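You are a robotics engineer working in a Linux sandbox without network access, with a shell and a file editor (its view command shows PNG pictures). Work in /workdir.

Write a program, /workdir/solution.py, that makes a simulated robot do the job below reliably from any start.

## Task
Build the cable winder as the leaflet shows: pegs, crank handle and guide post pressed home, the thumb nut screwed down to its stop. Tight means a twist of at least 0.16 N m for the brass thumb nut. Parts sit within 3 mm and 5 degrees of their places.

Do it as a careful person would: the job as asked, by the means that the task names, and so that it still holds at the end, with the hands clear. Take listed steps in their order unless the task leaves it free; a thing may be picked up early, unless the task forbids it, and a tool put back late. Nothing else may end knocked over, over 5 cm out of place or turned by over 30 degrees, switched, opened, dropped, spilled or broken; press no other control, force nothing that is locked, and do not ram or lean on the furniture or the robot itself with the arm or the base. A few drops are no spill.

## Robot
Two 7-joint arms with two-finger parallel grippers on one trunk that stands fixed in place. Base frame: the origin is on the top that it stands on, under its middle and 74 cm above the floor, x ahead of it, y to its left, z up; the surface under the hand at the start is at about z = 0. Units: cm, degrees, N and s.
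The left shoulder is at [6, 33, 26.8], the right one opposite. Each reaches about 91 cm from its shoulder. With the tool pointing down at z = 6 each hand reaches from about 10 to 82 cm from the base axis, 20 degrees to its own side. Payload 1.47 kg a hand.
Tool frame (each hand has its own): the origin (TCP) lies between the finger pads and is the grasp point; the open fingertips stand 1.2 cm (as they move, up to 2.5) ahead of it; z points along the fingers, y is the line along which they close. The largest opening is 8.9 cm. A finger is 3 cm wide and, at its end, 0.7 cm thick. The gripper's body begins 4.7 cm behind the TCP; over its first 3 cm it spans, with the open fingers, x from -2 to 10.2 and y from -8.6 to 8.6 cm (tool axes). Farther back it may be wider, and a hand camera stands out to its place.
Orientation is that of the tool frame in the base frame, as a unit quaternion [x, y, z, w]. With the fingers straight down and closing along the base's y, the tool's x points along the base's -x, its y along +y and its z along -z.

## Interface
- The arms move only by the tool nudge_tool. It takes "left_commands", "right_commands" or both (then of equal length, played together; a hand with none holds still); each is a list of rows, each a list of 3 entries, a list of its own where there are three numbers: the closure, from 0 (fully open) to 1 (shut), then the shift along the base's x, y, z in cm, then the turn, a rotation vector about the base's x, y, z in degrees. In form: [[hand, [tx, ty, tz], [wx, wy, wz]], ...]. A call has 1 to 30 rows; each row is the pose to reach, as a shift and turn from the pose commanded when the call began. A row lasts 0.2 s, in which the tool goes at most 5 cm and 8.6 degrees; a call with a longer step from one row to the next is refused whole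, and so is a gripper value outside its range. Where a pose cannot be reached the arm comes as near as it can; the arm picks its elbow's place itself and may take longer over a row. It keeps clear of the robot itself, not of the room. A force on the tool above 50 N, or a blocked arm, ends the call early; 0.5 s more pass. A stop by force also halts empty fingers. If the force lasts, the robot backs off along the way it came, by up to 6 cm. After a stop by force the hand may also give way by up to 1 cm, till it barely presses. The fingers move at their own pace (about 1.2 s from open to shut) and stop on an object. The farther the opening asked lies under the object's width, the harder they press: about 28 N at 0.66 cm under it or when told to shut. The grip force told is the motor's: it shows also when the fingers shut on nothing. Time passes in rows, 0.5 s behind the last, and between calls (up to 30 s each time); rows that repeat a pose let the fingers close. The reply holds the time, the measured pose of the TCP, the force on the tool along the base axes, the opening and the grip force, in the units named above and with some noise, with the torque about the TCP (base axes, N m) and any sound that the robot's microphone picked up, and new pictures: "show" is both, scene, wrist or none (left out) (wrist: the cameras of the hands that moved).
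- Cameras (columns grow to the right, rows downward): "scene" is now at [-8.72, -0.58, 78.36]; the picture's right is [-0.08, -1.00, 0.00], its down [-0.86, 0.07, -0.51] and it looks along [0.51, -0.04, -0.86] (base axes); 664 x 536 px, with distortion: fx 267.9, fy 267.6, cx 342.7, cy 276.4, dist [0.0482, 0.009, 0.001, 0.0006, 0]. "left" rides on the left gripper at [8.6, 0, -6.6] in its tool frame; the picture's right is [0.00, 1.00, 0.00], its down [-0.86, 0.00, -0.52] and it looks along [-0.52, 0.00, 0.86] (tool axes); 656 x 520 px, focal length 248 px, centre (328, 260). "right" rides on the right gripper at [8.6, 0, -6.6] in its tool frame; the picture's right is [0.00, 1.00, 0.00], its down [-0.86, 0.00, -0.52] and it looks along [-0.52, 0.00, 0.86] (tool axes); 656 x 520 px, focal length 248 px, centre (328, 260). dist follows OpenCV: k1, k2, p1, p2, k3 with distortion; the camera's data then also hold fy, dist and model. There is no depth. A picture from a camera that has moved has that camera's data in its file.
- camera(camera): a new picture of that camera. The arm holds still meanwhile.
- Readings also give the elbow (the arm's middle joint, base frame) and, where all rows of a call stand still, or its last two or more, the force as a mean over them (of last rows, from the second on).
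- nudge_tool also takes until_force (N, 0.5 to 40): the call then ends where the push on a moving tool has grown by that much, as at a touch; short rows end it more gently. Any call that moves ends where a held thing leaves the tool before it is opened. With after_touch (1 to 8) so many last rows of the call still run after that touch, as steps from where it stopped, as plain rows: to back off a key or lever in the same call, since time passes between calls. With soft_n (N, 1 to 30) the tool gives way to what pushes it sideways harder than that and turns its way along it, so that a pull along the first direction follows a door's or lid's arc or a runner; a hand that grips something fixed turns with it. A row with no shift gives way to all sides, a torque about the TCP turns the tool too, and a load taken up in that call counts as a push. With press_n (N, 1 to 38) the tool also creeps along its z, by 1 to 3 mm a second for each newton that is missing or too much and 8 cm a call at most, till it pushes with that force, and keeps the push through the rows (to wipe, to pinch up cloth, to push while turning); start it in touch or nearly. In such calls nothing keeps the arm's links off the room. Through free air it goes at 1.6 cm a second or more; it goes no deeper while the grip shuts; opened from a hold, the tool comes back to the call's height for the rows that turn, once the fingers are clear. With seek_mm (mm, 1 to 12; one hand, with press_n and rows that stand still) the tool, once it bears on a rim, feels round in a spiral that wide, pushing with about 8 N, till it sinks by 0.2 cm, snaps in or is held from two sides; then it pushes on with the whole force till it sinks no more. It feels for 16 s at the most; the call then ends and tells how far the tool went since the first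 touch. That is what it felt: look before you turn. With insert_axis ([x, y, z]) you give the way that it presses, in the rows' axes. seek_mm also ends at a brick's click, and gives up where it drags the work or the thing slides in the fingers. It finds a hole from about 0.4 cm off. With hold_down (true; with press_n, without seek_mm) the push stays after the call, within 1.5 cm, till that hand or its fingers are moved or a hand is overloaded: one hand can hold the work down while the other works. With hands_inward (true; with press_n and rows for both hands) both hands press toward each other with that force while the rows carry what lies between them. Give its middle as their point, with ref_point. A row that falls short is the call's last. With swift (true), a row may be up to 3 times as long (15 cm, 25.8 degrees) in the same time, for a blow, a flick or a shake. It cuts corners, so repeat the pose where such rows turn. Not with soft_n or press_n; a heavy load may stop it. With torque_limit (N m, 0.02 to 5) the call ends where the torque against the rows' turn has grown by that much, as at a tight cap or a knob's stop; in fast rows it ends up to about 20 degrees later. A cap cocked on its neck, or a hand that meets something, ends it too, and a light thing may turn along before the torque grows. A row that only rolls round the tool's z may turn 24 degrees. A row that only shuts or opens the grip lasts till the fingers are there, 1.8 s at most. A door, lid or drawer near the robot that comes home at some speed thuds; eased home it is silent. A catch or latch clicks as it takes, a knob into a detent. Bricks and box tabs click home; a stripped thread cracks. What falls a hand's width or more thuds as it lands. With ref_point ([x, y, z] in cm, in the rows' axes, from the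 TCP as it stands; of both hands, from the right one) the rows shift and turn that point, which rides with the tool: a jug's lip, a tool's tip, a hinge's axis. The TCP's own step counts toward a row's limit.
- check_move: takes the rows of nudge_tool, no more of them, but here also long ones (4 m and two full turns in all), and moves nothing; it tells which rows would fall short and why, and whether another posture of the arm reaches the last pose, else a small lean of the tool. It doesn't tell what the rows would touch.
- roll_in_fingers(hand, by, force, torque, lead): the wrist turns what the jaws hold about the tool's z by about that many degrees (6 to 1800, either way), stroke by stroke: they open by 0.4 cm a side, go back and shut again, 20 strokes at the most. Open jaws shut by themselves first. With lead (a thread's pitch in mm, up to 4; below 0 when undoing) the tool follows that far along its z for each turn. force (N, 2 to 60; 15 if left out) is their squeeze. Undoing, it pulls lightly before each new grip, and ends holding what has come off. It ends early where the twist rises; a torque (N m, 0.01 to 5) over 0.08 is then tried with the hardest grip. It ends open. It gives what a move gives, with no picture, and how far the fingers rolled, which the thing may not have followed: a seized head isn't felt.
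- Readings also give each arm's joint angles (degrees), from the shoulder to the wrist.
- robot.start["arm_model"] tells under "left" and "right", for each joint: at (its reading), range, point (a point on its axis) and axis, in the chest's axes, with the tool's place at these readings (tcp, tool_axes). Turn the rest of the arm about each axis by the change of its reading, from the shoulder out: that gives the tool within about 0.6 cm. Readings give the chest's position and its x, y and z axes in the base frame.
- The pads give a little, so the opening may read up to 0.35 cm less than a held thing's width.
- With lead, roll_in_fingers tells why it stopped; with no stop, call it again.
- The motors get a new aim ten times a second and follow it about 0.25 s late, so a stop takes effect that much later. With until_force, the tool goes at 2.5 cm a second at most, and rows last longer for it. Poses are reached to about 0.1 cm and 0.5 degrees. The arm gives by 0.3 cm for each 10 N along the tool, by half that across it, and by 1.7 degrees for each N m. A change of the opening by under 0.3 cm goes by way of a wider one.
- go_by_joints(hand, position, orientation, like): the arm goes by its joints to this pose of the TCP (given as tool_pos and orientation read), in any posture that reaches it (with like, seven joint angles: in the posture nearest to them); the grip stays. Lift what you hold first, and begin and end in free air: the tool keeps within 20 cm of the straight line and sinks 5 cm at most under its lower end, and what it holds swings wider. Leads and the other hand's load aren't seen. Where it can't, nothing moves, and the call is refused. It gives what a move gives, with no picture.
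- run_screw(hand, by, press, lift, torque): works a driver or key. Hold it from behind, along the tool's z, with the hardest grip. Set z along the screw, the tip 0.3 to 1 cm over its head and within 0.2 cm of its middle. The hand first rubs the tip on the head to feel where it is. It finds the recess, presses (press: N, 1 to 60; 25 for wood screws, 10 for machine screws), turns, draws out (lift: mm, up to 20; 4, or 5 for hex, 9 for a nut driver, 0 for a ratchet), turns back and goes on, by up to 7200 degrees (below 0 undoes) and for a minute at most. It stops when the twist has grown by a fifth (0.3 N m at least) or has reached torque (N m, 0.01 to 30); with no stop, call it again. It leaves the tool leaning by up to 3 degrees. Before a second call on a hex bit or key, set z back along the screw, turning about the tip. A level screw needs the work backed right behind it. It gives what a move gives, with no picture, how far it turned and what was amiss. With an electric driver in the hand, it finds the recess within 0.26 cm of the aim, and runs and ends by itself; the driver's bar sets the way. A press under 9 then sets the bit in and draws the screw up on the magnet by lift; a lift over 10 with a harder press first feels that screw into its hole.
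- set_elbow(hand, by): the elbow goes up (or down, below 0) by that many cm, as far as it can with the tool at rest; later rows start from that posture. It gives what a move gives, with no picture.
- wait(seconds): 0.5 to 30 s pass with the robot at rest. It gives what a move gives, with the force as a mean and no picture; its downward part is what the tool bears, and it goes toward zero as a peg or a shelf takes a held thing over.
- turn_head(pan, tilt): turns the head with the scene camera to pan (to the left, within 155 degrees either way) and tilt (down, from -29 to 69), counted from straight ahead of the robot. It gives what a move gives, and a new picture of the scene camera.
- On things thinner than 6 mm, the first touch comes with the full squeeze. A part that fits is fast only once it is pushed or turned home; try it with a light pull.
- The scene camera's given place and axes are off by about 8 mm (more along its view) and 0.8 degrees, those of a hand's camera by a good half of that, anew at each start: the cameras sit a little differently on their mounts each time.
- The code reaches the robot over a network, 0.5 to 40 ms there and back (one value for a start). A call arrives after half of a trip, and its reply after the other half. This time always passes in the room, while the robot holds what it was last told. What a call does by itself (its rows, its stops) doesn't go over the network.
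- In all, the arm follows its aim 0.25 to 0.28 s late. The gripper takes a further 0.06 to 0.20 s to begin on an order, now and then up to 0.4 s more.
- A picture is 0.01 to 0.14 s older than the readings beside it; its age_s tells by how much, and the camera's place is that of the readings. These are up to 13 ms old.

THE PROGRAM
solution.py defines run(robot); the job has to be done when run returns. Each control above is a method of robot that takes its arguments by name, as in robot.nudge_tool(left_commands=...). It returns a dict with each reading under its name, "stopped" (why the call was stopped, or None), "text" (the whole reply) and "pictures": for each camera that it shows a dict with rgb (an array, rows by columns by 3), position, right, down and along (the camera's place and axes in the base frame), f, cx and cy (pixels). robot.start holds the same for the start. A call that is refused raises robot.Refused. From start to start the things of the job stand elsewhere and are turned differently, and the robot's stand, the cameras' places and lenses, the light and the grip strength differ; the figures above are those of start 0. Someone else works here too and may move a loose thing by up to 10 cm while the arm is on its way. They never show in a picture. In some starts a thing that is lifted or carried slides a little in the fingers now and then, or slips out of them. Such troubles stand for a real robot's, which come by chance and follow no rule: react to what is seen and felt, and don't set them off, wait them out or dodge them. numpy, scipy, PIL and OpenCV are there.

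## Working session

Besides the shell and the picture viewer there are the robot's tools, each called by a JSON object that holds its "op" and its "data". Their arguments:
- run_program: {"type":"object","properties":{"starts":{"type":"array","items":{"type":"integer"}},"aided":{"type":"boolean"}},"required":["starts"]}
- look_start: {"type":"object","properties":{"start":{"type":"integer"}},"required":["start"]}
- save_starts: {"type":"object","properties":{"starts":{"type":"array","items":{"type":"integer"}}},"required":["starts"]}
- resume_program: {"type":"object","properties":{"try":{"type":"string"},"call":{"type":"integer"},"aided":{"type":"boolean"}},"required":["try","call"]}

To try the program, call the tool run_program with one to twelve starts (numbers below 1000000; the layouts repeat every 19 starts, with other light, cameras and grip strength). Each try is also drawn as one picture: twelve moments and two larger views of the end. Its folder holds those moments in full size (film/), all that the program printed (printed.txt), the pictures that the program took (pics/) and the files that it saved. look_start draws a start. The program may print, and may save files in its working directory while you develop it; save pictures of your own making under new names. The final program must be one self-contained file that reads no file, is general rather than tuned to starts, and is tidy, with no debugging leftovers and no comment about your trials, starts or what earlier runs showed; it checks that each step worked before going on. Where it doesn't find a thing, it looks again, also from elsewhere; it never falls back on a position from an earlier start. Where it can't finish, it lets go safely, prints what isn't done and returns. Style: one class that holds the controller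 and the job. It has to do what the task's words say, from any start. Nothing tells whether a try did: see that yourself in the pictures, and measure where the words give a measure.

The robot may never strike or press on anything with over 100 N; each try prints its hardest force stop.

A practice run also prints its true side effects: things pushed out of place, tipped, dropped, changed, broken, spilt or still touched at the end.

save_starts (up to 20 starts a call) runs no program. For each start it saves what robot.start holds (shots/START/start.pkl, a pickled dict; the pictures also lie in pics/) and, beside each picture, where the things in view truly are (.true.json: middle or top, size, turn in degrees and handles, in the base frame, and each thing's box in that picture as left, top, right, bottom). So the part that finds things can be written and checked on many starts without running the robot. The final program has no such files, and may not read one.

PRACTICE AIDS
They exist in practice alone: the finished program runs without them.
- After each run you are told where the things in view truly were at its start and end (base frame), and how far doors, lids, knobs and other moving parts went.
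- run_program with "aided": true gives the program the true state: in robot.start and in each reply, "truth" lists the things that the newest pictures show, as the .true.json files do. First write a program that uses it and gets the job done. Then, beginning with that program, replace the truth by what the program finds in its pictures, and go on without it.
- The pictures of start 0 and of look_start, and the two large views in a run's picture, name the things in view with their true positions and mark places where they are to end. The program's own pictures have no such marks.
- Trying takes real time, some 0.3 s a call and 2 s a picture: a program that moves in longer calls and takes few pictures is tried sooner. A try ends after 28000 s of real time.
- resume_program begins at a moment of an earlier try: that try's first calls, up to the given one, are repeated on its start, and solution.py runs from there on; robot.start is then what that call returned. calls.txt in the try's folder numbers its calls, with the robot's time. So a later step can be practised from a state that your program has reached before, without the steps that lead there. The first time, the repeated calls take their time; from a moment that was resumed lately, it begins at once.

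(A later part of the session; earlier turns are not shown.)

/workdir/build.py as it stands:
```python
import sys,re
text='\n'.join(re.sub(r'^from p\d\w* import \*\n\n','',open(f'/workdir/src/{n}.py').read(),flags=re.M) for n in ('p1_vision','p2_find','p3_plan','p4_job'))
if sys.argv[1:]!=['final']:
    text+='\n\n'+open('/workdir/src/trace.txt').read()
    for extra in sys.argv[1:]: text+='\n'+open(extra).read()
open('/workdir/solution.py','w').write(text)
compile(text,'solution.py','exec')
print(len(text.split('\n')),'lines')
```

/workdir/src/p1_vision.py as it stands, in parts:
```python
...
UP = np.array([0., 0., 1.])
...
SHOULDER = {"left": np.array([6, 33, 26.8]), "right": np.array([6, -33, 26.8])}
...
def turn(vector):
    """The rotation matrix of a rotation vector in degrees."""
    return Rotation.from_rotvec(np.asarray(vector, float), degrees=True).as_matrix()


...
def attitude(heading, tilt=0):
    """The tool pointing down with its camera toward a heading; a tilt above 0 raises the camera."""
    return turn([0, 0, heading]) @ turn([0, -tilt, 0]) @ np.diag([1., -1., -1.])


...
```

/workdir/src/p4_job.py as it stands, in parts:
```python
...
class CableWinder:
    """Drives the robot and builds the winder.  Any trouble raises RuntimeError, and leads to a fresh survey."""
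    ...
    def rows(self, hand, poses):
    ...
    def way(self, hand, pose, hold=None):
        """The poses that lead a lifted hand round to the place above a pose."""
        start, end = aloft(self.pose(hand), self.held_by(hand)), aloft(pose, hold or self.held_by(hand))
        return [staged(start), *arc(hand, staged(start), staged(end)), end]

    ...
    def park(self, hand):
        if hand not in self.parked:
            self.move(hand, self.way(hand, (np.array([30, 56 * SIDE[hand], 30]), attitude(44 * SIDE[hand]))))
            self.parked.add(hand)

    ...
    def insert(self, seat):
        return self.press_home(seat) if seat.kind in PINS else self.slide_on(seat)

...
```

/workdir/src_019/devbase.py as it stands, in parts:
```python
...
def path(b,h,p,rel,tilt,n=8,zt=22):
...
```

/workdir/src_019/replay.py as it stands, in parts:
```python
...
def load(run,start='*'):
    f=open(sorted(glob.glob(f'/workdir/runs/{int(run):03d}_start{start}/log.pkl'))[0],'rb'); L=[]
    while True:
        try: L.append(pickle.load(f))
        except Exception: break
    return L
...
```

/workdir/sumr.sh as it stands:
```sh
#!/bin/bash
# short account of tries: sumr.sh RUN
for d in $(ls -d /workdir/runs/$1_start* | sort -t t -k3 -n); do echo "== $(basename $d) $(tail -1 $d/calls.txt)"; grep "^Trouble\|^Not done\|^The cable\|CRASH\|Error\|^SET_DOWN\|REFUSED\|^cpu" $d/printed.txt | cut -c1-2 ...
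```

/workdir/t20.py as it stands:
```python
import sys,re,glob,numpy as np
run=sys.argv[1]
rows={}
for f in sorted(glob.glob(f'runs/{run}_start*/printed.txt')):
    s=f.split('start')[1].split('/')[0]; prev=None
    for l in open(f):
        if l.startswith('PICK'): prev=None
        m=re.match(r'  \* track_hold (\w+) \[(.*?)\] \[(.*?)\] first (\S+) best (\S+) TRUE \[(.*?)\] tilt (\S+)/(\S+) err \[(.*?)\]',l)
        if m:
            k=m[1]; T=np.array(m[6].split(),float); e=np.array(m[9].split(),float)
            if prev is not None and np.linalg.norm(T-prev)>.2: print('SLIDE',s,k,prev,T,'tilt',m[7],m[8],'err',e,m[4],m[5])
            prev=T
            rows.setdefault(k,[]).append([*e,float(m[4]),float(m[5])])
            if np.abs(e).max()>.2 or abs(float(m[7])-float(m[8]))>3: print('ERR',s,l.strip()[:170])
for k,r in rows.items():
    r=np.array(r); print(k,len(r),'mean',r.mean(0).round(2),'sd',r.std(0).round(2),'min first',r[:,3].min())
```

```bash
cd /workdir; ./sumr.sh 021; python3 t20.py 021; for s in 5 24; do sed -n '/^DRAW_OUT/,/^PICK/p' runs/021_start$s/printed.txt | head -24 | cut -c1-200; done
```

```text
== 021_start5 652 1180.5 s nudge_tool
     12 SET_DOWN 
      1 Not done: post
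      1 cpu 81
   seeks 4, aligns 19
== 021_start13 331 670.9 s nudge_tool
      1 The cable winder is built.
      1 cpu 50
   seeks 1, aligns 20
== 021_start14 329 682.8 s nudge_tool
      1 The cable winder is built.
      1 cpu 50
   seeks 3, aligns 20
== 021_start15 527 958.8 s nudge_tool
      1 Trouble: the left hand was stopped in row 1 (left hand): the held thing left the tool; the commanded pose is now the measured one.
      2 SET_DOWN 
      1 Trouble: the post isn't where it was.
      1 The cable winder is built.
      1 cpu 98
   seeks 3, aligns 20
== 021_start16 883 1164.0 s check_move
      1 Trouble: the right hand was stopped in row 9 (right hand): the held thing left the tool; the commanded pose is now the measured one.
      1 SET_DOWN 
     12 Trouble: no peg is found within reach.
      1 Not done: peg, yellow, nut, handle, post
      1 cpu 121
   seeks 2, aligns 10
== 021_start17 363 740.0 s nudge_tool
      1 SET_DOWN 
      1 The cable winder is built.
      1 cpu 61
   seeks 1, aligns 20
== 021_start18 322 680.7 s nudge_tool
      1 The cable winder is built.
      1 cpu 49
   seeks 2, aligns 20
== 021_start21 424 858.7 s nudge_tool
      1 Trouble: the left hand was stopped in row 10 (left hand): the held thing left the tool; the commanded pose is now the measured one.
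      1 Trouble: the winder isn't where it was.
     13 Trouble: the left hand fell short.
      1 Not done: handle, post
      1 cpu 54
   seeks 5, aligns 17
== 021_start22 357 771.7 s nudge_tool
      1 Trouble: the yellow isn't where it was.
      1 The cable winder is built.
      1 cpu 54
   seeks 3, aligns 20
== 021_start24 789 1451.8 s nudge_tool
      1 SET_DOWN 
      1 Trouble: the right hand was stopped in row 8 (right hand): the held thing left the tool; the commanded pose is now the measured one.
      2 SET_DOWN 
      1 Trouble: the right hand was stopped in row 15 (right hand): the held thing left the tool; the commanded pose is now the measured one.
      6 SET_DOWN 
      1 Trouble: the right hand was stopped in row 10 (right hand): the held thing left the tool; the commanded pose is now the measured one.
      2 SET_DOWN 
      1 Not done: post
      1 cpu 120
   seeks 5, aligns 22
== 021_start34 427 846.8 s nudge_tool
      1 Trouble: the peg isn't where it was.
      1 Trouble: the post isn't where it was.
      1 The cable winder is built.
      1 cpu 83
   seeks 1, aligns 20
== 021_start36 382 832.6 s nudge_tool
      1 Trouble: the right hand was stopped in row 8 (right hand): the held thing left the tool; the commanded pose is now the measured one.
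      1 SET_DOWN 
      1 The cable winder is built.
      1 cpu 113
   seeks 2, aligns 20
ERR 14 * track_hold peg [ 2.41 -0.01  4.79] [-0.58  0.01 -0.81] first 0.57 best 0.57 TRUE [ 1.02 -0.03  2.43] tilt 0/0 err [-0.14  0.04  0.21] ['0.45/87']
ERR 17 * track_hold peg [ 1.28 -0.05  5.06] [-0.32  0.01 -0.95] first 0.67 best 0.67 TRUE [ 0.65 -0.04  2.48] tilt 0/1 err [-0.21  0.01  0.08] ['0.67/95']
ERR 21 * track_hold ring [-0.01  0.    2.71] [-0.02  0.   -1.  ] first 0.86 best 0.86 TRUE [-0.05 -0.01  2.11] tilt 180/1 err [0.03 0.01 0.01] ['0.86/85']
ERR 21 * track_hold ring [0.01 0.02 2.73] [-0.04  0.   -1.  ] first 0.91 best 0.91 TRUE [-0.03  0.02  2.09] tilt 180/1 err [0.02 0.   0.05] ['0.91/85']
ERR 21 * track_hold ring [ 0.   -0.01  2.69] [-0.03  0.   -1.  ] first 0.80 best 0.80 TRUE [-0.08 -0.03  2.14] tilt 178/0 err [ 0.06  0.02 -0.04] ['0.80/85']
ERR 21 * track_hold ring [0.01 0.   2.71] [-0.03  0.   -1.  ] first 0.85 best 0.85 TRUE [-0.11 -0.02  2.16] tilt 178/0 err [ 0.09  0.02 -0.04] ['0.85/85']
ERR 24 * track_hold peg [2.3  0.03 4.57] [-0.58 -0.   -0.81] first 0.65 best 0.65 TRUE [0.97 0.06 2.38] tilt 1/1 err [-0.21 -0.03  0.04] ['0.52/86']
ERR 24 * track_hold peg [2.3  0.01 4.57] [-0.58  0.01 -0.81] first 0.59 best 0.59 TRUE [ 1.01 -0.03  2.36] tilt 1/0 err [-0.24  0.06  0.06] ['0.45/84']
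SLIDE 24 post [0.87 0.04 3.47] [ 0.95 -0.02  3.72] tilt 0 1 err [-0.09  0.02  0.07] 0.78 0.78
SLIDE 36 peg [ 0.05 -0.01  2.12] [ 0.11 -0.05  2.36] tilt 0 0 err [-0.17  0.03 -0.02] 0.76 0.76
SLIDE 5 peg [ 1.07 -0.04  2.52] [ 1.15 -0.04  2.72] tilt 0 0 err [-0.16  0.1   0.11] 0.72 0.72
ring 38 mean [0.01 0.01 0.   0.79 0.79] sd [0.04 0.04 0.03 0.09 0.09] min first 0.39
blue 36 mean [-0.    0.01  0.04  0.77  0.77] sd [0.04 0.04 0.03 0.08 0.08] min first 0.61
peg 157 mean [-0.05 -0.    0.04  0.7   0.71] sd [0.07 0.04 0.05 0.09 0.09] min first 0.42
yellow 33 mean [-0.03  0.01  0.04  0.77  0.77] sd [0.05 0.04 0.04 0.06 0.06] min first 0.62
nut 33 mean [0.02 0.02 0.02 0.75 0.75] sd [0.06 0.04 0.04 0.06 0.06] min first 0.62
handle 30 mean [-0.08  0.    0.04  0.8   0.81] sd [0.06 0.04 0.03 0.11 0.11] min first 0.56
post 70 mean [-0.07  0.02  0.03  0.83  0.83] sd [0.06 0.05 0.04 0.07 0.07] min first 0.58
DRAW_OUT 
   37 t89 nudge l 20 [29.82, 56.04, 30.13] F [-0.8, 0.1, -0.3] w 0.48 0.1 e45  
   38 t91 nudge l 1 [29.92, 55.95, 29.97] F [-0.6, -0.4, -0.3] w 0.48 0.0 e45  
   40 t94 nudge r 9 [23.59, -36.42, 17.6] F [-0.1, 0.1, 0.7] w 2.57 0.1 e50  
   41 t94 nudge r 1 [23.61, -36.44, 17.62] F [0.3, 0.3, -0.1] w 2.57 0.1 e50 show=wrist  
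  * track_winder [ 23.23 -36.07] 179.6 spool [0. 0.] 179.7 ['0.84/243']
   42 t96 nudge r 2 [23.48, -36.39, 15.79] F [1.0, -0.5, -0.1] w 2.57 0.0 e50 until_force=6  
   43 t99 nudge r 5 [23.46, -36.42, 9.04] F [0.8, -0.3, 0.8] w 2.57 0.0 e53 until_force=6  
   44 t100 nudge r 1 [23.34, -36.36, 8.29] F [0.1, 0.0, -0.9] w 2.57 0.1 e53 until_force=6  
   45 t101 nudge r 3 [23.42, -36.34, 8.31] F [1.7, 2.6, -1.0] w 0.81 28.3 e53  
   46 t103 nudge r 15 [23.67, -36.45, 8.24] F [6.7, -1.3, -1.3] w 0.81 28.4 e54 until_force=20 stopped in row 5 (right hand): the force on the tool changed by as muc 
   47 t105 nudge r 3 [23.67, -36.45, 8.24] F [0.2, 0.3, -1.1] w 2.56 0.0 e54  
   48 t107 nudge r 7 [23.53, -36.33, 17.7] F [0.3, -0.5, 0.6] w 2.56 0.1 e50  
SURVEY 
   50 t111 nudge r 20 [24.34, -42.97, 21.18] F [0.1, 1.1, 0.0] w 0.53 0.1 e45  
   51 t114 nudge r 10 [24.07, -46.16, 23.05] F [-0.7, 0.5, 0.1] w 0.53 0.1 e48  
   52 t115 nudge r 1 [24.06, -46.15, 23.04] F [0.1, -0.2, -0.7] w 0.53 0.0 e48 show=wrist  
   54 t117 nudge r 10 [38.17, -36.05, 23.06] F [-0.5, 0.0, 0.0] w 0.53 0.1 e53  
   55 t118 nudge r 1 [38.15, -36.05, 23.04] F [-1.1, -0.5, -1.4] w 0.53 0.1 e53 show=wrist  
   57 t122 nudge r 18 [40.03, -54.34, 22.96] F [-0.7, -0.1, 0.4] w 0.53 0.0 e56  
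   58 t123 nudge r 1 [40.01, -54.33, 22.96] F [-0.4, -0.6, 0.0] w 0.53 0.1 e56 show=wrist  
   60 t127 nudge r 20 [27.99, -62.35, 22.95] F [0.3, 0.1, -0.2] w 0.53 0.0 e56  
   61 t128 nudge r 1 [28.0, -62.33, 22.93] F [-0.7, 0.2, 0.6] w 0.53 0.1 e56 show=wrist  
   62 t133 nudge r 20 [29.76, -56.22, 29.73] F [0.6, 0.8, 0.0] w 0.53 0.1 e55  
DRAW_OUT 
   37 t88 nudge l 20 [30.38, 55.97, 30.2] F [0.1, 0.0, 0.0] w 0.6 0.0 e48  
   38 t89 nudge l 1 [29.78, 56.01, 30.0] F [-0.5, -0.2, 0.4] w 0.6 0.1 e48  
   40 t92 nudge r 9 [23.41, -36.7, 17.38] F [-0.8, -0.2, 0.2] w 2.6 0.0 e50  
   41 t93 nudge r 1 [23.44, -36.73, 17.41] F [0.2, 0.2, 0.4] w 2.6 0.0 e50 show=wrist  
  * track_winder [ 23.31 -36.15] 179.6 spool [0. 0.] -179.9 ['0.92/242']
   42 t94 nudge r 2 [23.49, -36.39, 15.92] F [0.5, 0.3, -0.6] w 2.6 0.0 e50 until_force=6  
   43 t97 nudge r 5 [23.48, -36.28, 9.19] F [-0.1, 1.1, 0.1] w 2.6 0.1 e53 until_force=6  
   44 t98 nudge r 1 [23.43, -36.52, 8.25] F [0.1, 0.2, 0.0] w 2.6 0.1 e53 until_force=6  
   45 t100 nudge r 3 [23.52, -36.49, 8.26] F [2.0, 2.1, -0.6] w 0.79 24.0 e53  
   46 t101 nudge r 14 [23.75, -36.56, 8.2] F [5.8, -2.0, -0.1] w 0.79 24.1 e54 until_force=20 stopped in row 5 (right hand): the force on the tool changed by as muc 
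   47 t103 nudge r 3 [23.73, -36.55, 8.2] F [0.1, 0.4, -0.8] w 2.53 0.1 e54  
   48 t105 nudge r 7 [23.63, -36.44, 17.66] F [-0.3, 0.5, -0.7] w 2.53 0.0 e50  
SURVEY 
   50 t109 nudge r 20 [24.48, -43.27, 21.42] F [-0.6, -0.1, -0.7] w 0.51 0.1 e45  
   51 t112 nudge r 9 [23.98, -46.13, 23.01] F [0.3, 0.1, 0.1] w 0.51 0.0 e49  
   52 t112 nudge r 1 [23.98, -46.11, 23.01] F [0.0, 0.1, -0.3] w 0.51 0.0 e49 show=wrist  
   54 t115 nudge r 10 [37.83, -36.17, 23.05] F [0.3, 0.1, 0.0] w 0.53 0.0 e53  
   55 t116 nudge r 1 [37.82, -36.19, 23.05] F [-0.3, -0.3, 1.1] w 0.53 0.1 e53 show=wrist  
   57 t120 nudge r 18 [40.12, -54.43, 22.87] F [-0.5, 0.0, -0.4] w 0.53 0.0 e55  
   58 t121 nudge r 1 [40.1, -54.42, 22.87] F [0.3, 0.4, 0.9] w 0.53 0.1 e55 show=wrist  
   60 t125 nudge r 20 [28.05, -62.01, 23.1] F [-0.7, 0.2, 0.5] w 0.52 0.1 e56  
   61 t126 nudge r 1 [28.06, -62.0, 23.1] F [-0.1, 0.2, 0.9] w 0.52 0.1 e56 show=wrist  
   62 t130 nudge r 20 [29.87, -56.4, 29.65] F [0.1, -0.2, 0.5] w 0.52 0.1 e55  
```

```bash
cd /workdir && grep -n "Trouble\|^PICK\|^MOUNT\|^SET_DOWN\|mounted\|^SURVEY\|take_stock" runs/021_start21/printed.txt | cut -c1-220| head -50; awk '/TIGHTEN/{f=1} f' runs/021_start21/printed.txt | cut -c1-250 | head -24; python3 - <<'E'
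import sys; sys.path.insert(0,'src')
from replay import *
L=load(21,21)
seen=0
for i,(n,k,r) in enumerate(L):
    if n=='roll_in_fingers' or (seen and seen<6):
        seen+= n!='roll_in_fingers' or not seen
        print(i,n,r.get('left_joint angles'),r.get('right_joint angles'),r.get('left_elbow'),r.get('right_elbow'),r.get('left_orientation'), r['text'][-300:] if n=='check_move' else r['text'].split('head pan')[-1][18:])
E
```

```text
6:SURVEY 
28:  * take_stock missing []; block[ 26.51 -19.47  -0.  ] blue[14.91 18.57 -0.  ] yellow[35.4  21.96  0.  ] ring[30.46  1.59 -0.  ] nut[ 24.68 -34.36  -0.  ] post[37.25 -4.93  0.  ] handle[ 34.76 -22.92   0.  ] peg[ 44.5
29:PICK left ring at [30.46  1.59 -0.  ] tilt -18 swing 37 cost 0.0
43:MOUNT left ring at [12.91 -5.14  4.9 ] tilt -19 swing 38 cost 0.0
45:Trouble: the left hand was stopped in row 10 (left hand): the held thing left the tool; the commanded pose is now the measured one.
49:SURVEY 
70:  * take_stock missing []; block[ 26.5  -19.47  -0.  ] blue[14.9  18.57 -0.  ] yellow[35.39 21.97  0.  ] nut[ 24.69 -34.29  -0.  ] post[37.23 -4.93  0.  ] handle[ 34.72 -22.95   0.  ] peg[ 44.49 -18.78   0.  ] peg[26.
71:PICK right ring at [20.06 -6.45 -0.  ] tilt 0 swing -62 cost 1.9
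85:MOUNT right ring at [12.89 -5.13  4.9 ] tilt -1 swing -58 cost 1.5
90:Trouble: the winder isn't where it was.
93:SURVEY 
113:  * take_stock missing []; block[ 26.51 -19.48  -0.  ] blue[14.91 18.58 -0.  ] yellow[35.4  21.97  0.  ] nut[ 24.7 -34.3  -0. ] post[37.24 -4.92  0.  ] handle[ 34.74 -22.96   0.  ] peg[ 44.5  -18.76   0.  ] peg[26.33
116:MOUNT right ring at [ 11.5 -12.5   4.9] tilt -2 swing -6 cost 2.2
137:The ring is mounted.
139:PICK right blue at [14.91 18.58 -0.  ] tilt -18 swing -69 cost 0.0
153:MOUNT right blue at [ 11.5  -12.59   3.  ] tilt -18 swing -36 cost 0.3
176:The blue is mounted.
178:PICK right peg at [26.33  5.72  0.  ] tilt 0 swing 13 cost 0.0
192:MOUNT right peg at [11.49 -9.55  3.2 ] tilt 0 swing 12 cost 0.8
212:The peg is mounted.
216:PICK left peg at [39.85  2.08  0.  ] tilt 0 swing -93 cost 0.0
231:MOUNT left peg at [  8.44 -12.44   3.2 ] tilt 0 swing -94 cost 0.4
251:The peg is mounted.
256:PICK right peg at [ 44.5  -18.76   0.  ] tilt 0 swing -65 cost 0.0
270:MOUNT right peg at [ 14.43 -12.12   3.2 ] tilt 0 swing -62 cost 1.5
290:The peg is mounted.
293:PICK left peg at [25.67 22.75  0.  ] tilt 0 swing -2 cost 2.3
307:MOUNT left peg at [ 11.96 -15.4    3.2 ] tilt 0 swing 4 cost 1.1
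328:The peg is mounted.
331:PICK left yellow at [35.4  21.97  0.  ] tilt -18 swing -12 cost 0.0
345:MOUNT left yellow at [ 11.47 -12.48   7.6 ] tilt -18 swing 48 cost 0.3
366:The yellow is mounted.
368:PICK left nut at [ 24.7 -34.3  -0. ] tilt 0 swing 74 cost 6.8
382:MOUNT left nut at [ 11.42 -12.49  11.  ] tilt -0 swing 79 cost 0.0
407:The nut is mounted.
410:Trouble: the left hand fell short.
414:SURVEY 
420:Trouble: the left hand fell short.
424:SURVEY 
430:Trouble: the left hand fell short.
434:SURVEY 
440:Trouble: the left hand fell short.
444:SURVEY 
450:Trouble: the left hand fell short.
454:SURVEY 
460:Trouble: the left hand fell short.
464:SURVEY 
470:Trouble: the left hand fell short.
474:SURVEY 
480:Trouble: the left hand fell short.
TIGHTEN 
   338 t665 roll_ l 0 [11.48, -12.53, 13.55] F [0.3, -1.7, 0.3] w 4.39 0.0 e55 by=1080 force=15 torque=0.22 lead=1.25  
   339 t724 roll_ l 0 [11.49, -12.49, 13.37] F [0.6, 0.8, -0.2] w 4.39 0.2 e55 by=1080 force=15 torque=0.22 lead=1.25  
   340 t787 roll_ l 0 [11.73, -12.57, 13.25] F [0.4, 0.1, -0.6] w 4.33 0.1 e43 by=1080 force=15 torque=0.22 lead=1.25  
   341 t822 roll_ l 0 [11.67, -12.58, 13.17] F [-0.3, 0.2, -0.5] w 4.51 0.0 e54 by=1080 force=15 torque=0.22 lead=1.25 the twist at the wrist rose to the torque asked for 
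   342 t823 nudge l 3 [11.74, -12.63, 15.41] F [-0.3, 0.5, -0.5] w 4.47 0.1 e55  
   343 t824 nudge l 1 [11.69, -12.64, 15.43] F [-0.7, -0.8, -0.1] w 4.47 0.1 e55 show=wrist  
  * is_seated ('nut', True, array([ 0.02, -0.01, -0.02,  0.  ])) ['0.83/85']
The nut is mounted.
  * complete [ 11.56 -12.55] 84.5 spool 101.6 ['0.83/85']
   344 t827 nudge l 20 [11.8, -12.62, 15.42] F [-0.5, 0.0, -0.1] w 4.47 0.1 e55  
Trouble: the left hand fell short.
RECOVER 
   345 t828 nudge l 3 [11.79, -12.62, 15.42] F [-0.9, -0.2, -0.2] w 4.47 0.2 e55  
   346 t829 nudge l 2 [11.79, -12.62, 15.42] F [0.7, -0.3, 0.4] w 4.47 0.0 e55  
SURVEY 
   347 check left_ left hand would fall short: row 1 (row 1: the arm would meet the other arm; short by 12.4 cm and 0.0 degrees; 
   348 check left_ left hand would fall short: row 1, 2, 3, 4, 5 (row 1: the arm would meet the other arm; short by 12.4 cm and 0
   349 check left_ left hand would fall short: row 1, 2, 3, 4, 5, 6 (row 1: the arm would meet the other arm; short by 12.4 cm an
   350 check left_ left hand would fall short: row 1, 2, 3, 4, 5 (row 1: the arm would meet the other arm; short by 12.4 cm and 0
   351 t830 nudge l 20 [11.89, -12.67, 15.41] F [-0.1, 0.5, -0.4] w 0.58 0.0 e55  
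Trouble: the left hand fell short.
RECOVER 
   352 t831 nudge l 3 [11.89, -12.67, 15.41] F [-0.3, 0.9, -0.6] w 0.58 0.1 e55  
338 roll_in_fingers [66.6, 5.3, 16.5, 127.1, -1.4, 48.2, -0.3] [12.0, -40.9, -40.7, 130.4, -25.3, 83.3, 26.2] [7.8, 25.13, 55.47] [-9.19, -39.91, 51.46] [0.741, -0.672, -0.005, 0.002] 2]
fingers rolled: 620.0
strokes: 7
339 roll_in_fingers [52.3, 6.1, 31.1, 127.2, -3.6, 48.0, 1.3] [11.9, -40.8, -40.7, 130.4, -25.3, 83.3, 26.2] [8.45, 25.52, 55.34] [-9.19, -39.91, 51.46] [0.741, -0.672, -0.005, 0.001] 2]
fingers rolled: 540.0
strokes: 7
340 roll_in_fingers [5.2, 55.5, 92.4, 122.6, -58.9, 74.1, -175.0] [11.9, -40.8, -40.6, 130.5, -25.2, 83.3, 26.1] [29.44, 25.85, 43.41] [-9.19, -39.91, 51.46] [0.862, 0.508, 0.001, 0.0] 2]
fingers rolled: 766.0
strokes: 8
341 roll_in_fingers [12.4, 18.3, 73.2, 126.3, -22.7, 50.9, -45.6] [11.8, -40.8, -40.6, 130.5, -25.2, 83.3, 26.1] [15.24, 25.64, 54.21] [-9.34, -39.59, 51.91] [-0.299, 0.954, 0.004, 0.0] 2]
fingers rolled: 254.0
strokes: 4
stopped: the twist at the wrist rose to the torque asked for
342 nudge_tool [8.0, 15.5, 77.8, 124.9, -18.9, 53.6, -48.2] [11.8, -40.8, -40.6, 130.4, -25.2, 83.3, 26.1] [14.22, 26.6, 55.12] [-9.34, -39.59, 51.91] [-0.299, 0.954, 0.003, 0.0] 2]
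343 nudge_tool [8.2, 15.6, 77.8, 124.9, -18.9, 53.7, -48.2] [11.8, -40.8, -40.6, 130.5, -25.2, 83.3, 26.1] [14.22, 26.6, 55.12] [-9.34, -39.59, 51.91] [-0.299, 0.954, 0.004, 0.0] 2]
344 nudge_tool [8.1, 15.6, 77.7, 124.8, -18.9, 53.7, -48.2] [11.8, -40.8, -40.6, 130.5, -25.2, 83.3, 26.1] [14.22, 26.6, 55.12] [-9.34, -39.59, 51.91] [-0.299, 0.954, 0.004, 0.0] 2]
345 nudge_tool [8.1, 15.6, 77.7, 124.8, -18.9, 53.7, -48.2] [11.8, -40.8, -40.6, 130.5, -25.2, 83.3, 26.1] [14.22, 26.6, 55.12] [-9.34, -39.59, 51.91] [-0.299, 0.954, 0.004, 0.0] 2]
346 nudge_tool [8.1, 15.6, 77.7, 124.8, -18.9, 53.7, -48.2] [11.8, -40.8, -40.6, 130.5, -25.2, 83.3, 26.1] [14.22, 26.6, 55.12] [-9.34, -39.59, 51.91] [-0.299, 0.954, 0.004, 0.0] 2]
```

```bash
cd /workdir && python3 - <<'E'
import sys; sys.path.insert(0,'src')
from replay import *
L=load(21,16)
am=L[0][2]['arm_model']
for h in am:
    print(h)
    for k,v in am[h].items():
        if isinstance(v,list) and isinstance(v[0],dict):
            for x in v: print('  ',x)
        else: print('  ',k,v)
for i in range(868,884):
    n,k,r=L[i]
    if n=='check_move':
        key=list(k)[0]; h=key[:-9]; rep=[x[2] for x in L[:i] if h+'_tool_pos' in x[2]][-1]
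        from scipy.spatial.transform import Rotation as R
        row=k[key][-1]; rot=(R.from_rotvec(row[2],degrees=True)*R.from_quat(rep[h+'_orientation'])).as_matrix()
        print(i,h,len(k[key]),(np.array(rep[h+'_tool_pos'])+row[1]).round(1),'z',rot[:,2].round(2),'x',rot[:,0].round(2),r['text'][:260])
E
grep -n "Trouble\|^PICK\|^MOUNT\|^SET_DOWN\|mounted\|^SURVEY\|take_stock" runs/021_start16/printed.txt | cut -c1-220| sed -n 8,30p
```

```text
left
   at [39.65, -11.01, -13.13, 123.46, -2.69, 67.3, -152.18]
   range [[-175.0, 175.0], [-116.0, 118.0], [-175.0, 175.0], [-3.0, 181.0], [-175.0, 175.0], [-95.0, 178.0], [-175.0, 175.0]]
   point [[6.0, 33.0, 0.0], [6.0, 33.0, 0.0], [1.69, 36.57, 28.76], [6.32, 34.29, 29.74], [37.08, 18.48, 23.66], [37.08, 18.48, 23.66], [43.8, 14.94, 13.96]]
   axis [[0.0, 0.0, -1.0], [0.6381, 0.77, 0.0], [0.147, -0.1219, -0.9816], [0.4498, 0.8921, -0.0434], [-0.816, 0.4302, 0.386], [0.4663, 0.8846, 0.0], [0.0001, 0.0, 1.0]]
   slides [False, False, False, False, False, False, False]
   tcp [43.8, 14.94, -1.02]
   tool_axes [[-1.0, -0.0004, 0.0001], [-0.0004, 1.0, 0.0], [-0.0001, 0.0, -1.0]]
right
   at [76.45, -37.69, -43.64, 122.84, -25.04, 86.7, -139.06]
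   range [[-175.0, 175.0], [-116.0, 118.0], [-175.0, 175.0], [-3.0, 181.0], [-175.0, 175.0], [-95.0, 178.0], [-175.0, 175.0]]
   point [[6.0, -33.0, 0.0], [6.0, -33.0, 0.0], [1.8, -50.42, 23.19], [6.03, -48.34, 25.51], [34.31, -28.14, 30.56], [34.31, -28.14, 30.56], [40.05, -23.16, 20.86]]
   axis [[0.0, 0.0, 1.0], [-0.9722, 0.2342, 0.0], [-0.1432, -0.5944, 0.7913], [-0.5757, 0.7004, 0.4219], [0.7541, 0.6543, -0.0574], [-0.6554, 0.7553, -0.0007], [0.0006, -0.0003, -1.0]]
   slides [False, False, False, False, False, False, False]
   tcp [40.06, -23.17, 5.88]
   tool_axes [[-1.0, -0.0001, -0.0006], [-0.0001, 1.0, -0.0003], [0.0006, -0.0003, -1.0]]
868 right 7 [ 14.3 -27.2   5.3] z [-0.57  0.   -0.82] x [ 0.82 -0.   -0.57] right hand would fall short: row 7 (row 7: the arm would meet the robot's body; short by 5.2 cm and 0.0 degrees; no clear posture reaches the last pose from here)
869 right 7 [ 13.9 -26.5   5.3] z [-0.29 -0.5  -0.82] x [ 0.41  0.71 -0.57] right hand would fall short: row 7 (row 7: the arm would meet the robot's body; short by 5.4 cm and 0.0 degrees; no clear posture reaches the last pose from here)
870 right 7 [ 13.7 -26.4   5.3] z [-0.15 -0.55 -0.82] x [ 0.21  0.79 -0.57] right hand would fall short: row 7 (row 7: the arm would meet the robot's body; short by 5.4 cm and 0.0 degrees; no clear posture reaches the last pose from here)
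871 left 8 [ 14.2 -27.    5.3] z [-0.55 -0.15 -0.82] x [ 0.79  0.21 -0.57] left hand would fall short: row 8 (row 8: the arm would meet the robot's body; short by 5.4 cm and 0.0 degrees; no clear posture reaches the last pose from here)
872 right 7 [ 14.2 -27.4   5.3] z [-0.55  0.15 -0.82] x [ 0.79 -0.21 -0.57] right hand would fall short: row 7 (row 7: the arm would meet the robot's body; short by 5.0 cm and 0.0 degrees; no clear posture reaches the last pose from here)
873 right 7 [ 13.5 -26.4   5.3] z [-0.   -0.57 -0.82] x [ 0.    0.82 -0.57] right hand would fall short: row 7 (row 7: the arm would meet the robot's body; short by 5.3 cm and 0.0 degrees; no clear posture reaches the last pose from here)
874 left 8 [ 13.9 -26.5   5.3] z [-0.29 -0.5  -0.82] x [ 0.41  0.71 -0.57] left hand would fall short: row 8 (row 8: the arm would meet the robot's body; short by 5.4 cm and 0.0 degrees; no clear posture reaches the last pose from here; it does with the tool turned by [27.0, 4.0, -12.0] degrees about the base axes)
875 left 8 [ 13.8 -27.1   5.2] z [-0.3  -0.08 -0.95] x [ 0.92  0.25 -0.31] left hand would fall short: row 8 (row 8: the arm would meet the other arm; short by 13.2 cm and 0.0 degrees; no clear posture reaches the last pose from here)
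876 left 8 [ 14.3 -27.2   5.3] z [-0.57  0.   -0.82] x [ 0.82 -0.   -0.57] left hand would fall short: row 8 (row 8: the arm would meet the robot's body; short by 5.4 cm and 0.0 degrees; no clear posture reaches the last pose from here)
877 left 8 [ 13.7 -26.9   5.2] z [-0.15 -0.27 -0.95] x [ 0.48  0.82 -0.31] left hand would fall short: row 7, 8 (row 7: the arm would meet the other arm; short by 0.9 cm and 0.0 degrees; no clear posture reaches the last pose from here)
878 left 8 [ 13.9 -27.2   5.2] z [-0.31  0.   -0.95] x [ 0.95 -0.   -0.31] left hand would fall short: row 8 (row 8: the arm would meet the other arm; short by 13.4 cm and 0.0 degrees; no clear posture reaches the last pose from here)
879 left 8 [ 13.5 -26.4   5.3] z [-0.   -0.57 -0.82] x [-0.   -0.82  0.57] left hand would fall short: row 6, 7, 8 (row 6: the arm would meet the other arm; short by 1.6 cm and 0.0 degrees; no clear posture reaches the last pose from here)
880 left 8 [ 14.2 -27.4   5.3] z [-0.55  0.15 -0.82] x [ 0.79 -0.21 -0.57] left hand would fall short: row 5, 8 (row 5: the arm is stretched; short by 2.1 cm and 2.0 degrees; no clear posture reaches the last pose from here)
881 left 8 [ 14.2 -27.4   5.3] z [-0.55  0.15 -0.82] x [-0.79  0.21  0.57] left hand would fall short: row 5, 8 (row 5: the arm is stretched; short by 1.2 cm and 3.0 degrees; no clear posture reaches the last pose from here)
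882 right 7 [ 13.5 -26.4   5.3] z [-0.   -0.57 -0.82] x [-0.   -0.82  0.57] right hand would fall short: row 7 (row 7: the arm would meet the robot's body; short by 13.2 cm and 0.0 degrees; no clear posture reaches the last pose from here)
883 right 7 [ 14.2 -27.4   5.3] z [-0.55  0.15 -0.82] x [-0.79  0.21  0.57] right hand would fall short: row 7 (row 7: the arm would meet the robot's body; short by 5.4 cm and 0.0 degrees; no clear posture reaches the last pose from here)
101:The blue is mounted.
103:PICK left peg at [38.11 -2.18  0.  ] tilt 0 swing 33 cost 0.0
117:MOUNT left peg at [21.4   0.64  3.2 ] tilt -1 swing 31 cost 1.2
137:The peg is mounted.
150:PICK right peg at [ 42.61 -28.62   0.  ] tilt 0 swing 68 cost 0.0
165:MOUNT right peg at [16.39  3.98  3.2 ] tilt 0 swing 72 cost 1.1
167:Trouble: the right hand was stopped in row 9 (right hand): the held thing left the tool; the commanded pose is now the measured one.
171:SURVEY 
193:  * take_stock missing []; block[ 26.53 -19.46  -0.  ] yellow[37.98 14.8   0.  ] nut[33.21 -6.55 -0.  ] post[34.43 -0.2   0.  ] handle[ 37.51 -23.28   0.  ] peg[ 13.51 -27.18   0.  ] peg[  8.46 -19.31   0.  ] peg[ 40
208:PICK right peg at [  8.46 -19.31   0.  ] tilt -35 swing 67 cost 0.0
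223:MOUNT right peg at [16.41  3.96  3.2 ] tilt -35 swing 71 cost 0.1
243:The peg is mounted.
270:PICK right peg at [ 40.91 -23.58   0.7 ] tilt 0 swing 55 cost 1.2
285:SET_DOWN 
298:PICK left peg at [33.32  3.71  0.7 ] tilt 55 swing -15 cost 0.0
313:MOUNT left peg at [17.19 -0.22  3.2 ] tilt -35 swing -51 cost 0.8
334:The peg is mounted.
361:Trouble: no peg is found within reach.
363:SURVEY 
384:  * take_stock missing []; block[ 26.55 -19.45  -0.  ] yellow[37.98 14.81 -0.  ] nut[33.18 -6.5  -0.  ] post[34.43 -0.19  0.  ] handle[ 37.53 -23.27   0.  ] peg[ 13.53 -27.16   0.  ] ['0.80/316']
409:Trouble: no peg is found within reach.
411:SURVEY 
434:  * take_stock missing []; block[ 26.55 -19.47  -0.  ] yellow[37.98 14.8   0.  ] nut[33.22 -6.54 -0.  ] post[34.43 -0.2   0.  ] handle[ 37.54 -23.26   0.  ] peg[ 13.52 -27.17   0.  ] ['0.79/321']
```

```bash
cd /workdir && cat > src/e22.txt <<'E'
def _run(robot):
    import re
    j=CableWinder(robot); raw=robot._r
    j.park('left'); j.park('right')
    def minr(hand,base,b,z,tilt,off,op):
        j.closure[hand]=1-op/8.9
        u=turn(b*UP)[:,0]; rot=attitude(b+off,tilt); p=lambda r:(SHOULDER[base]*[1,1,0]+r*u+z*UP,rot)
        w=j.way(hand,p(19))+[p(19),p(6)]
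        t=raw.check_move(**j.rows(hand,w))['text']
        m=re.search(r'short: row ([\d, ]+).*?: the arm (.*?); short by (\S+)',t)
        if not m: return '  ok '
        if int(m[1].split(',')[0])<len(w): return '  -- '
        return '%4.1f%s'%(6+float(m[3]),m[2][-1])
    B=(-90,-60,-40,-20,0,20,38,55,70,90)
    print('bearings',B)
    for op in (3.2,):
      for z in (3.5,5.3,7,9,11):
        for tilt,off in ((-18,0),(-35,0),(-50,0),(-65,0),(-50,45),(-50,-45),(-50,90),(-50,-90),(65,90),(65,-90),(65,135),(65,-135)):
            print('op',op,'z',z,'tilt %4d off %4d'%(tilt,off),' '.join(minr('right','right',b,z,tilt,off,op) for b in B))
    for op in (0,2,6): print('op',op,' '.join(minr('right','right',b,5.3,-35,0,op) for b in B))
E
python3 build.py src/e22.txt
```

```text
1516 lines
```

{"op": "run_program", "data": {"starts": [16], "aided": true}}

```text
start 16: the program ran to its end; ended at 41 s after 634 calls; force stops 0; side effects: none; picture: runs/022_start16/film.png
truly, at the start (base frame, cm): winder foot middle [16.9, 3.4, 5.8], turned 152.0 degrees; orange bearing ring middle [30.1, 1.6, 0.6], turned 88.0 degrees; blue disc middle [23.4, 23.4, 1.6], turned 171.0 degrees; yellow disc middle [38.0, 14.8, 1.3], turned -89.0 degrees; winding peg middle [8.5, -19.3, 2.7], turned -56.0 degrees; winding peg middle [38.1, -2.2, 2.7], turned -8.0 degrees; winding peg middle [42.6, -28.6, 2.7], turned 89.0 degrees; winding peg middle [13.5, -27.2, 2.7], turned 49.0 degrees; brass thumb nut middle [33.2, -6.5, 0.7], turned -126.0 degrees; red crank handle middle [37.5, -23.3, 2.7], turned -179.0 degrees; black guide post middle [34.4, -0.2, 3.6], turned -3.0 degrees; cable winder leaflet middle [55.3, -4.0, 13.3], turned -92.0 degrees;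 black fuse cap middle [36.5, 33.5, 1.3], turned 90.0 degrees; peg block middle [26.5, -19.5, 0.9], turned -90.0 degrees; ceramic fuse middle [37.8, 40.5, 2.0], turned 90.0 degrees; purple cell middle [42.7, 46.5, 3.5], turned 90.0 degrees
truly, at the end (base frame, cm): winder foot middle [16.9, 3.4, 5.8], turned 152.0 degrees; orange bearing ring middle [30.1, 1.6, 0.6], turned 88.0 degrees; blue disc middle [23.4, 23.4, 1.6], turned 171.0 degrees; yellow disc middle [38.0, 14.8, 1.3], turned -89.0 degrees; winding peg middle [8.5, -19.3, 2.7], turned -56.0 degrees; winding peg middle [38.1, -2.2, 2.7], turned -8.0 degrees; winding peg middle [42.6, -28.6, 2.7], turned 89.0 degrees; winding peg middle [13.5, -27.2, 2.7], turned 49.0 degrees; brass thumb nut middle [33.2, -6.5, 0.7], turned -126.0 degrees; red crank handle middle [37.5, -23.3, 2.7], turned -179.0 degrees; black guide post middle [34.4, -0.2, 3.6], turned -3.0 degrees; silver battery charger middle [34.8, 56.0, 3.4], turned 90.0 degrees; green blanking plug middle [34.8, 47.0, 2.4], turned 90.0 degrees; purple cell middle [38.9, 46.5, 3.5], turned -90.0 degrees; plug block middle [37.8, 61.0, 1.8], turned -90.0 degrees; purple cell middle [42.7, 46.5, 3.5], turned 90.0 degrees
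.5y 11.6y 11.8y 12.0y 12.0y 11.7y 11.5y 11.3y 10.7y
op 3.2 z 11 tilt  -50 off   90 14.4y 14.6y 14.6y 14.3y 14.2y 14.0y 13.3y 13.6y 13.9y 14.4y
op 3.2 z 11 tilt  -50 off  -90 13.2y 13.3y 14.0y 14.5y 14.3y 14.5y 14.3y 14.2y 14.1y 13.5y
op 3.2 z 11 tilt   65 off   90 15.6y 13.0y 13.3y 13.6y 14.1y 14.1y 13.9y 13.9y 13.5y 13.0y
op 3.2 z 11 tilt   65 off  -90 13.6y 14.0y 14.1y 13.9y 13.5y 13.1y 12.8y   --  13.4y 13.6y
op 3.2 z 11 tilt   65 off  135 10.4y 11.2y 11.4y 11.8y 12.0y 12.0y 11.7y 11.4y 11.2y 10.7y
op 3.2 z 11 tilt   65 off -135 11.1y 11.7y 11.9y 11.8y 11.5y 11.4y 11.3y 11.1y 16.9y   -- 
op 0  8.2y  8.9y  9.1y  9.1y  8.9y  9.3y  9.1y  9.2y  8.8y  8.7y
op 2  8.2y  8.9y  9.1y  9.1y  8.9y  9.3y  9.1y  9.2y  8.8y  8.7y
op 6  8.2y  8.9y  9.1y  9.1y  8.9y  9.3y  9.1y  9.2y  8.8y  8.7y
cpu 2
```

```bash
cd /workdir && cat runs/022_start16/printed.txt | cut -c1-150
```

```text
   1 t5 nudge l 20 [41.47, 39.71, 28.1] F [0.1, 0.0, -0.5] w 8.88 0.1 e56  
   2 t9 nudge l 18 [29.87, 56.09, 29.91] F [0.3, 0.4, -0.2] w 8.88 0.1 e55  
   3 t13 nudge r 20 [38.3, -42.06, 31.15] F [0.5, 0.0, 0.5] w 8.86 0.1 e52  
   4 t18 nudge r 18 [30.1, -55.9, 30.13] F [-0.2, -0.6, 0.0] w 8.86 0.0 e53  
bearings (-90, -60, -40, -20, 0, 20, 38, 55, 70, 90)
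op 3.2 z 3.5 tilt  -18 off    0  9.8y  9.8y 10.1y 10.2y 10.1y 10.1y  9.8y  9.6y   ok   9.6y
op 3.2 z 3.5 tilt  -35 off    0  8.2y  8.9y  9.1y  9.1y  8.9y  9.3y  9.1y  9.2y  8.8y   -- 
op 3.2 z 3.5 tilt  -50 off    0  8.1y  9.0y  9.1y  9.1y  8.9y  9.0y  9.1y  9.1y  8.6y   -- 
op 3.2 z 3.5 tilt  -65 off    0  8.0y  9.1y  9.0y  9.0y  8.8y  8.9y  9.0y  9.0y  8.7y   -- 
op 3.2 z 3.5 tilt  -50 off   45 11.8y 12.7y 13.1y 13.4y 13.3y 12.8y 12.3y 11.9y 16.6y   -- 
op 3.2 z 3.5 tilt  -50 off  -45 11.6y 11.5y 12.3y 12.6y 13.0y 13.3y 13.1y 12.8y 12.4y 11.8y
op 3.2 z 3.5 tilt  -50 off   90 15.1y 15.6y 15.9y 15.8y 15.6y 15.2y 14.8y 13.9y 14.6y 15.6y
op 3.2 z 3.5 tilt  -50 off  -90 14.8y 13.4y 14.3y 15.1y 15.3y 15.8y 15.8y 15.8y 15.5y 14.8y
op 3.2 z 3.5 tilt   65 off   90 14.5y 13.4y 13.9y 14.4y 14.9y 15.4y 15.3y 15.2y 15.1y 14.2y
op 3.2 z 3.5 tilt   65 off  -90 13.9y 14.8y 15.2y 15.5y 15.1y 14.4y 14.1y   --  13.9y 15.0y
op 3.2 z 3.5 tilt   65 off  135 11.2y 11.1y 11.8y 12.5y 13.0y 13.0y 12.9y 12.6y 12.4y 11.7y
op 3.2 z 3.5 tilt   65 off -135 11.4y 12.3y 12.8y 13.2y 12.9y 12.8y 12.3y 11.4y   --    -- 
op 3.2 z 5.3 tilt  -18 off    0  9.6y  9.7y 10.1y 10.2y 10.1y 10.1y  9.8y  9.5y  9.1y  9.5y
op 3.2 z 5.3 tilt  -35 off    0  8.2y  8.9y  9.1y  9.1y  8.9y  9.3y  9.1y  9.2y  8.8y  8.7y
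op 3.2 z 5.3 tilt  -50 off    0  8.1y  9.0y  9.1y  9.1y  8.9y  9.0y  9.1y  9.1y  8.6y   -- 
op 3.2 z 5.3 tilt  -65 off    0  8.0y  9.1y  9.0y  9.0y  8.8y  8.9y  9.0y  9.0y  8.7y   -- 
op 3.2 z 5.3 tilt  -50 off   45 11.8y 12.7y 13.1y 13.4y 13.3y 12.8y 12.3y 11.9y 11.2y   -- 
op 3.2 z 5.3 tilt  -50 off  -45 11.6y 11.5y 12.3y 12.6y 13.0y 13.3y 13.1y 12.8y 12.4y 11.8y
op 3.2 z 5.3 tilt  -50 off   90 14.5y 15.2y 15.5y 15.6y 15.6y 15.2y 14.8y 13.8y 14.3y 15.3y
op 3.2 z 5.3 tilt  -50 off  -90 14.4y 13.3y 14.2y 15.1y 15.3y 15.5y 15.5y 15.3y 15.1y 14.4y
op 3.2 z 5.3 tilt   65 off   90 15.1y 13.4y 13.9y 14.4y 14.9y 15.4y 15.3y 15.2y 15.1y 14.2y
op 3.2 z 5.3 tilt   65 off  -90 13.9y 15.1y 15.2y 15.3y 15.1y 14.4y 14.1y   --  13.9y 15.0y
op 3.2 z 5.3 tilt   65 off  135 11.2y 11.1y 11.8y 12.5y 13.0y 13.0y 12.9y 12.6y 12.4y 11.7y
op 3.2 z 5.3 tilt   65 off -135 11.4y 12.3y 12.8y 13.1y 12.9y 12.8y 12.3y 11.4y   --    -- 
op 3.2 z 7 tilt  -18 off    0  9.3y  9.7y 10.0y 10.2y 10.0y 10.0y  9.7y   ok   9.1y 11.3y
op 3.2 z 7 tilt  -35 off    0  8.2y  8.9y  9.1y  9.1y  8.9y  9.3y  9.1y  9.2y  8.8y  8.7y
op 3.2 z 7 tilt  -50 off    0  8.1y  9.0y  9.1y  9.1y  8.9y  9.0y  9.1y  9.1y  8.6y   -- 
op 3.2 z 7 tilt  -65 off    0  8.0y  9.1y  9.0y  9.0y  8.8y  8.9y  9.0y  9.0y  8.7y   -- 
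op 3.2 z 7 tilt  -50 off   45 11.8y 12.7y 13.1y 13.4y 13.3y 12.8y 12.3y 11.9y 11.2y   -- 
op 3.2 z 7 tilt  -50 off  -45 11.6y 11.5y 12.3y 12.6y 13.0y 13.3y 13.1y 12.8y 12.4y 11.8y
op 3.2 z 7 tilt  -50 off   90 14.2y 14.5y 14.6y 15.0y 14.6y 14.5y 14.3y 13.8y 14.0y 14.4y
op 3.2 z 7 tilt  -50 off  -90 13.7y 13.4y 14.1y 14.6y 14.5y 14.8y 14.7y 14.5y 14.0y 13.5y
op 3.2 z 7 tilt   65 off   90 15.1y 13.4y 13.9y 14.4y 14.6y 15.1y 15.1y 15.1y 14.8y 13.9y
op 3.2 z 7 tilt   65 off  -90 13.8y 14.6y 14.8y 15.2y 14.9y 14.4y 14.1y   --  13.6y 14.7y
op 3.2 z 7 tilt   65 off  135 11.2y 11.1y 11.8y 12.5y 13.0y 13.0y 12.9y 12.6y 12.4y 11.7y
op 3.2 z 7 tilt   65 off -135 11.4y 12.3y 12.8y 13.1y 12.9y 12.8y 12.3y 11.4y 18.8y   -- 
op 3.2 z 9 tilt  -18 off    0  9.7y  9.6y  9.6y  9.7y  9.8y  9.9y   ok   9.9y 10.1y  9.9y
op 3.2 z 9 tilt  -35 off    0  8.4y  8.8y  9.2y  9.2y  8.6y  9.1y  9.3y  8.9y  8.8y  8.7y
op 3.2 z 9 tilt  -50 off    0  7.8y  8.4y  8.7y  8.6y  8.2y  8.7y  8.8y  8.5y  8.4y  8.5y
op 3.2 z 9 tilt  -65 off    0  7.6y  8.3y  8.5y  8.4y  8.2y  8.6y  8.3y  8.3y  8.0y   -- 
op 3.2 z 9 tilt  -50 off   45 11.6y 12.1y 12.6y 12.8y 12.7y 12.3y 11.9y 11.2y 11.3y   -- 
op 3.2 z 9 tilt  -50 off  -45 11.3y 11.5y 11.6y 12.2y 12.8y 12.7y 12.5y 12.2y 11.9y 11.4y
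op 3.2 z 9 tilt  -50 off   90 14.4y 14.6y 14.6y 14.3y 14.5y 14.6y 14.1y 13.8y 13.9y 14.4y
op 3.2 z 9 tilt  -50 off  -90 13.2y 13.3y 14.1y 14.5y 14.3y 14.5y 14.3y 14.2y 14.1y 13.5y
op 3.2 z 9 tilt   65 off   90 15.4y 13.4y 13.9y 14.2y 14.5y 14.6y 14.1y 13.9y 13.5y 13.0y
op 3.2 z 9 tilt   65 off  -90 13.6y 14.0y 14.1y 14.5y 14.5y 14.3y 13.9y   --  13.2y 13.6y
op 3.2 z 9 tilt   65 off  135 11.2y 11.2y 11.4y 12.1y 12.6y 12.8y 12.5y 12.2y 12.0y 11.4y
op 3.2 z 9 tilt   65 off -135 11.1y 11.9y 12.4y 12.5y 12.3y 12.1y 11.6y 10.7y 18.0y   -- 
op 3.2 z 11 tilt  -18 off    0  9.6y  9.6y  9.6y  9.7y  9.8y  9.8y  9.9y  9.7y  9.8y  9.8y
op 3.2 z 11 tilt  -35 off    0  7.8y  7.9y  7.8y  7.7y  7.8y  8.1y  7.9y  7.6y  7.6y  7.6y
op 3.2 z 11 tilt  -50 off    0  7.6y  8.0y  7.7y  7.5y  7.8y  7.9y  7.9y  7.6y  7.4y  7.4y
op 3.2 z 11 tilt  -65 off    0  7.4y  7.8y  7.7y  7.3y  7.8y  7.8y  7.5y  7.5y  7.2y  7.3y
op 3.2 z 11 tilt  -50 off   45 11.6y 11.9y 12.1y 12.1y 11.9y 11.4y 11.2y 10.9y 11.3y   -- 
op 3.2 z 11 tilt  -50 off  -45 10.8y 11.5y 11.6y 11.8y 12.0y 12.0y 11.7y 11.5y 11.3y 10.7y
op 3.2 z 11 tilt  -50 off   90 14.4y 14.6y 14.6y 14.3y 14.2y 14.0y 13.3y 13.6y 13.9y 14.4y
op 3.2 z 11 tilt  -50 off  -90 13.2y 13.3y 14.0y 14.5y 14.3y 14.5y 14.3y 14.2y 14.1y 13.5y
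op 3.2 z 11 tilt   65 off   90 15.6y 13.0y 13.3y 13.6y 14.1y 14.1y 13.9y 13.9y 13.5y 13.0y
op 3.2 z 11 tilt   65 off  -90 13.6y 14.0y 14.1y 13.9y 13.5y 13.1y 12.8y   --  13.4y 13.6y
op 3.2 z 11 tilt   65 off  135 10.4y 11.2y 11.4y 11.8y 12.0y 12.0y 11.7y 11.4y 11.2y 10.7y
op 3.2 z 11 tilt   65 off -135 11.1y 11.7y 11.9y 11.8y 11.5y 11.4y 11.3y 11.1y 16.9y   -- 
op 0  8.2y  8.9y  9.1y  9.1y  8.9y  9.3y  9.1y  9.2y  8.8y  8.7y
op 2  8.2y  8.9y  9.1y  9.1y  8.9y  9.3y  9.1y  9.2y  8.8y  8.7y
op 6  8.2y  8.9y  9.1y  9.1y  8.9y  9.3y  9.1y  9.2y  8.8y  8.7y
cpu 2
                                                                                                                                                      
```

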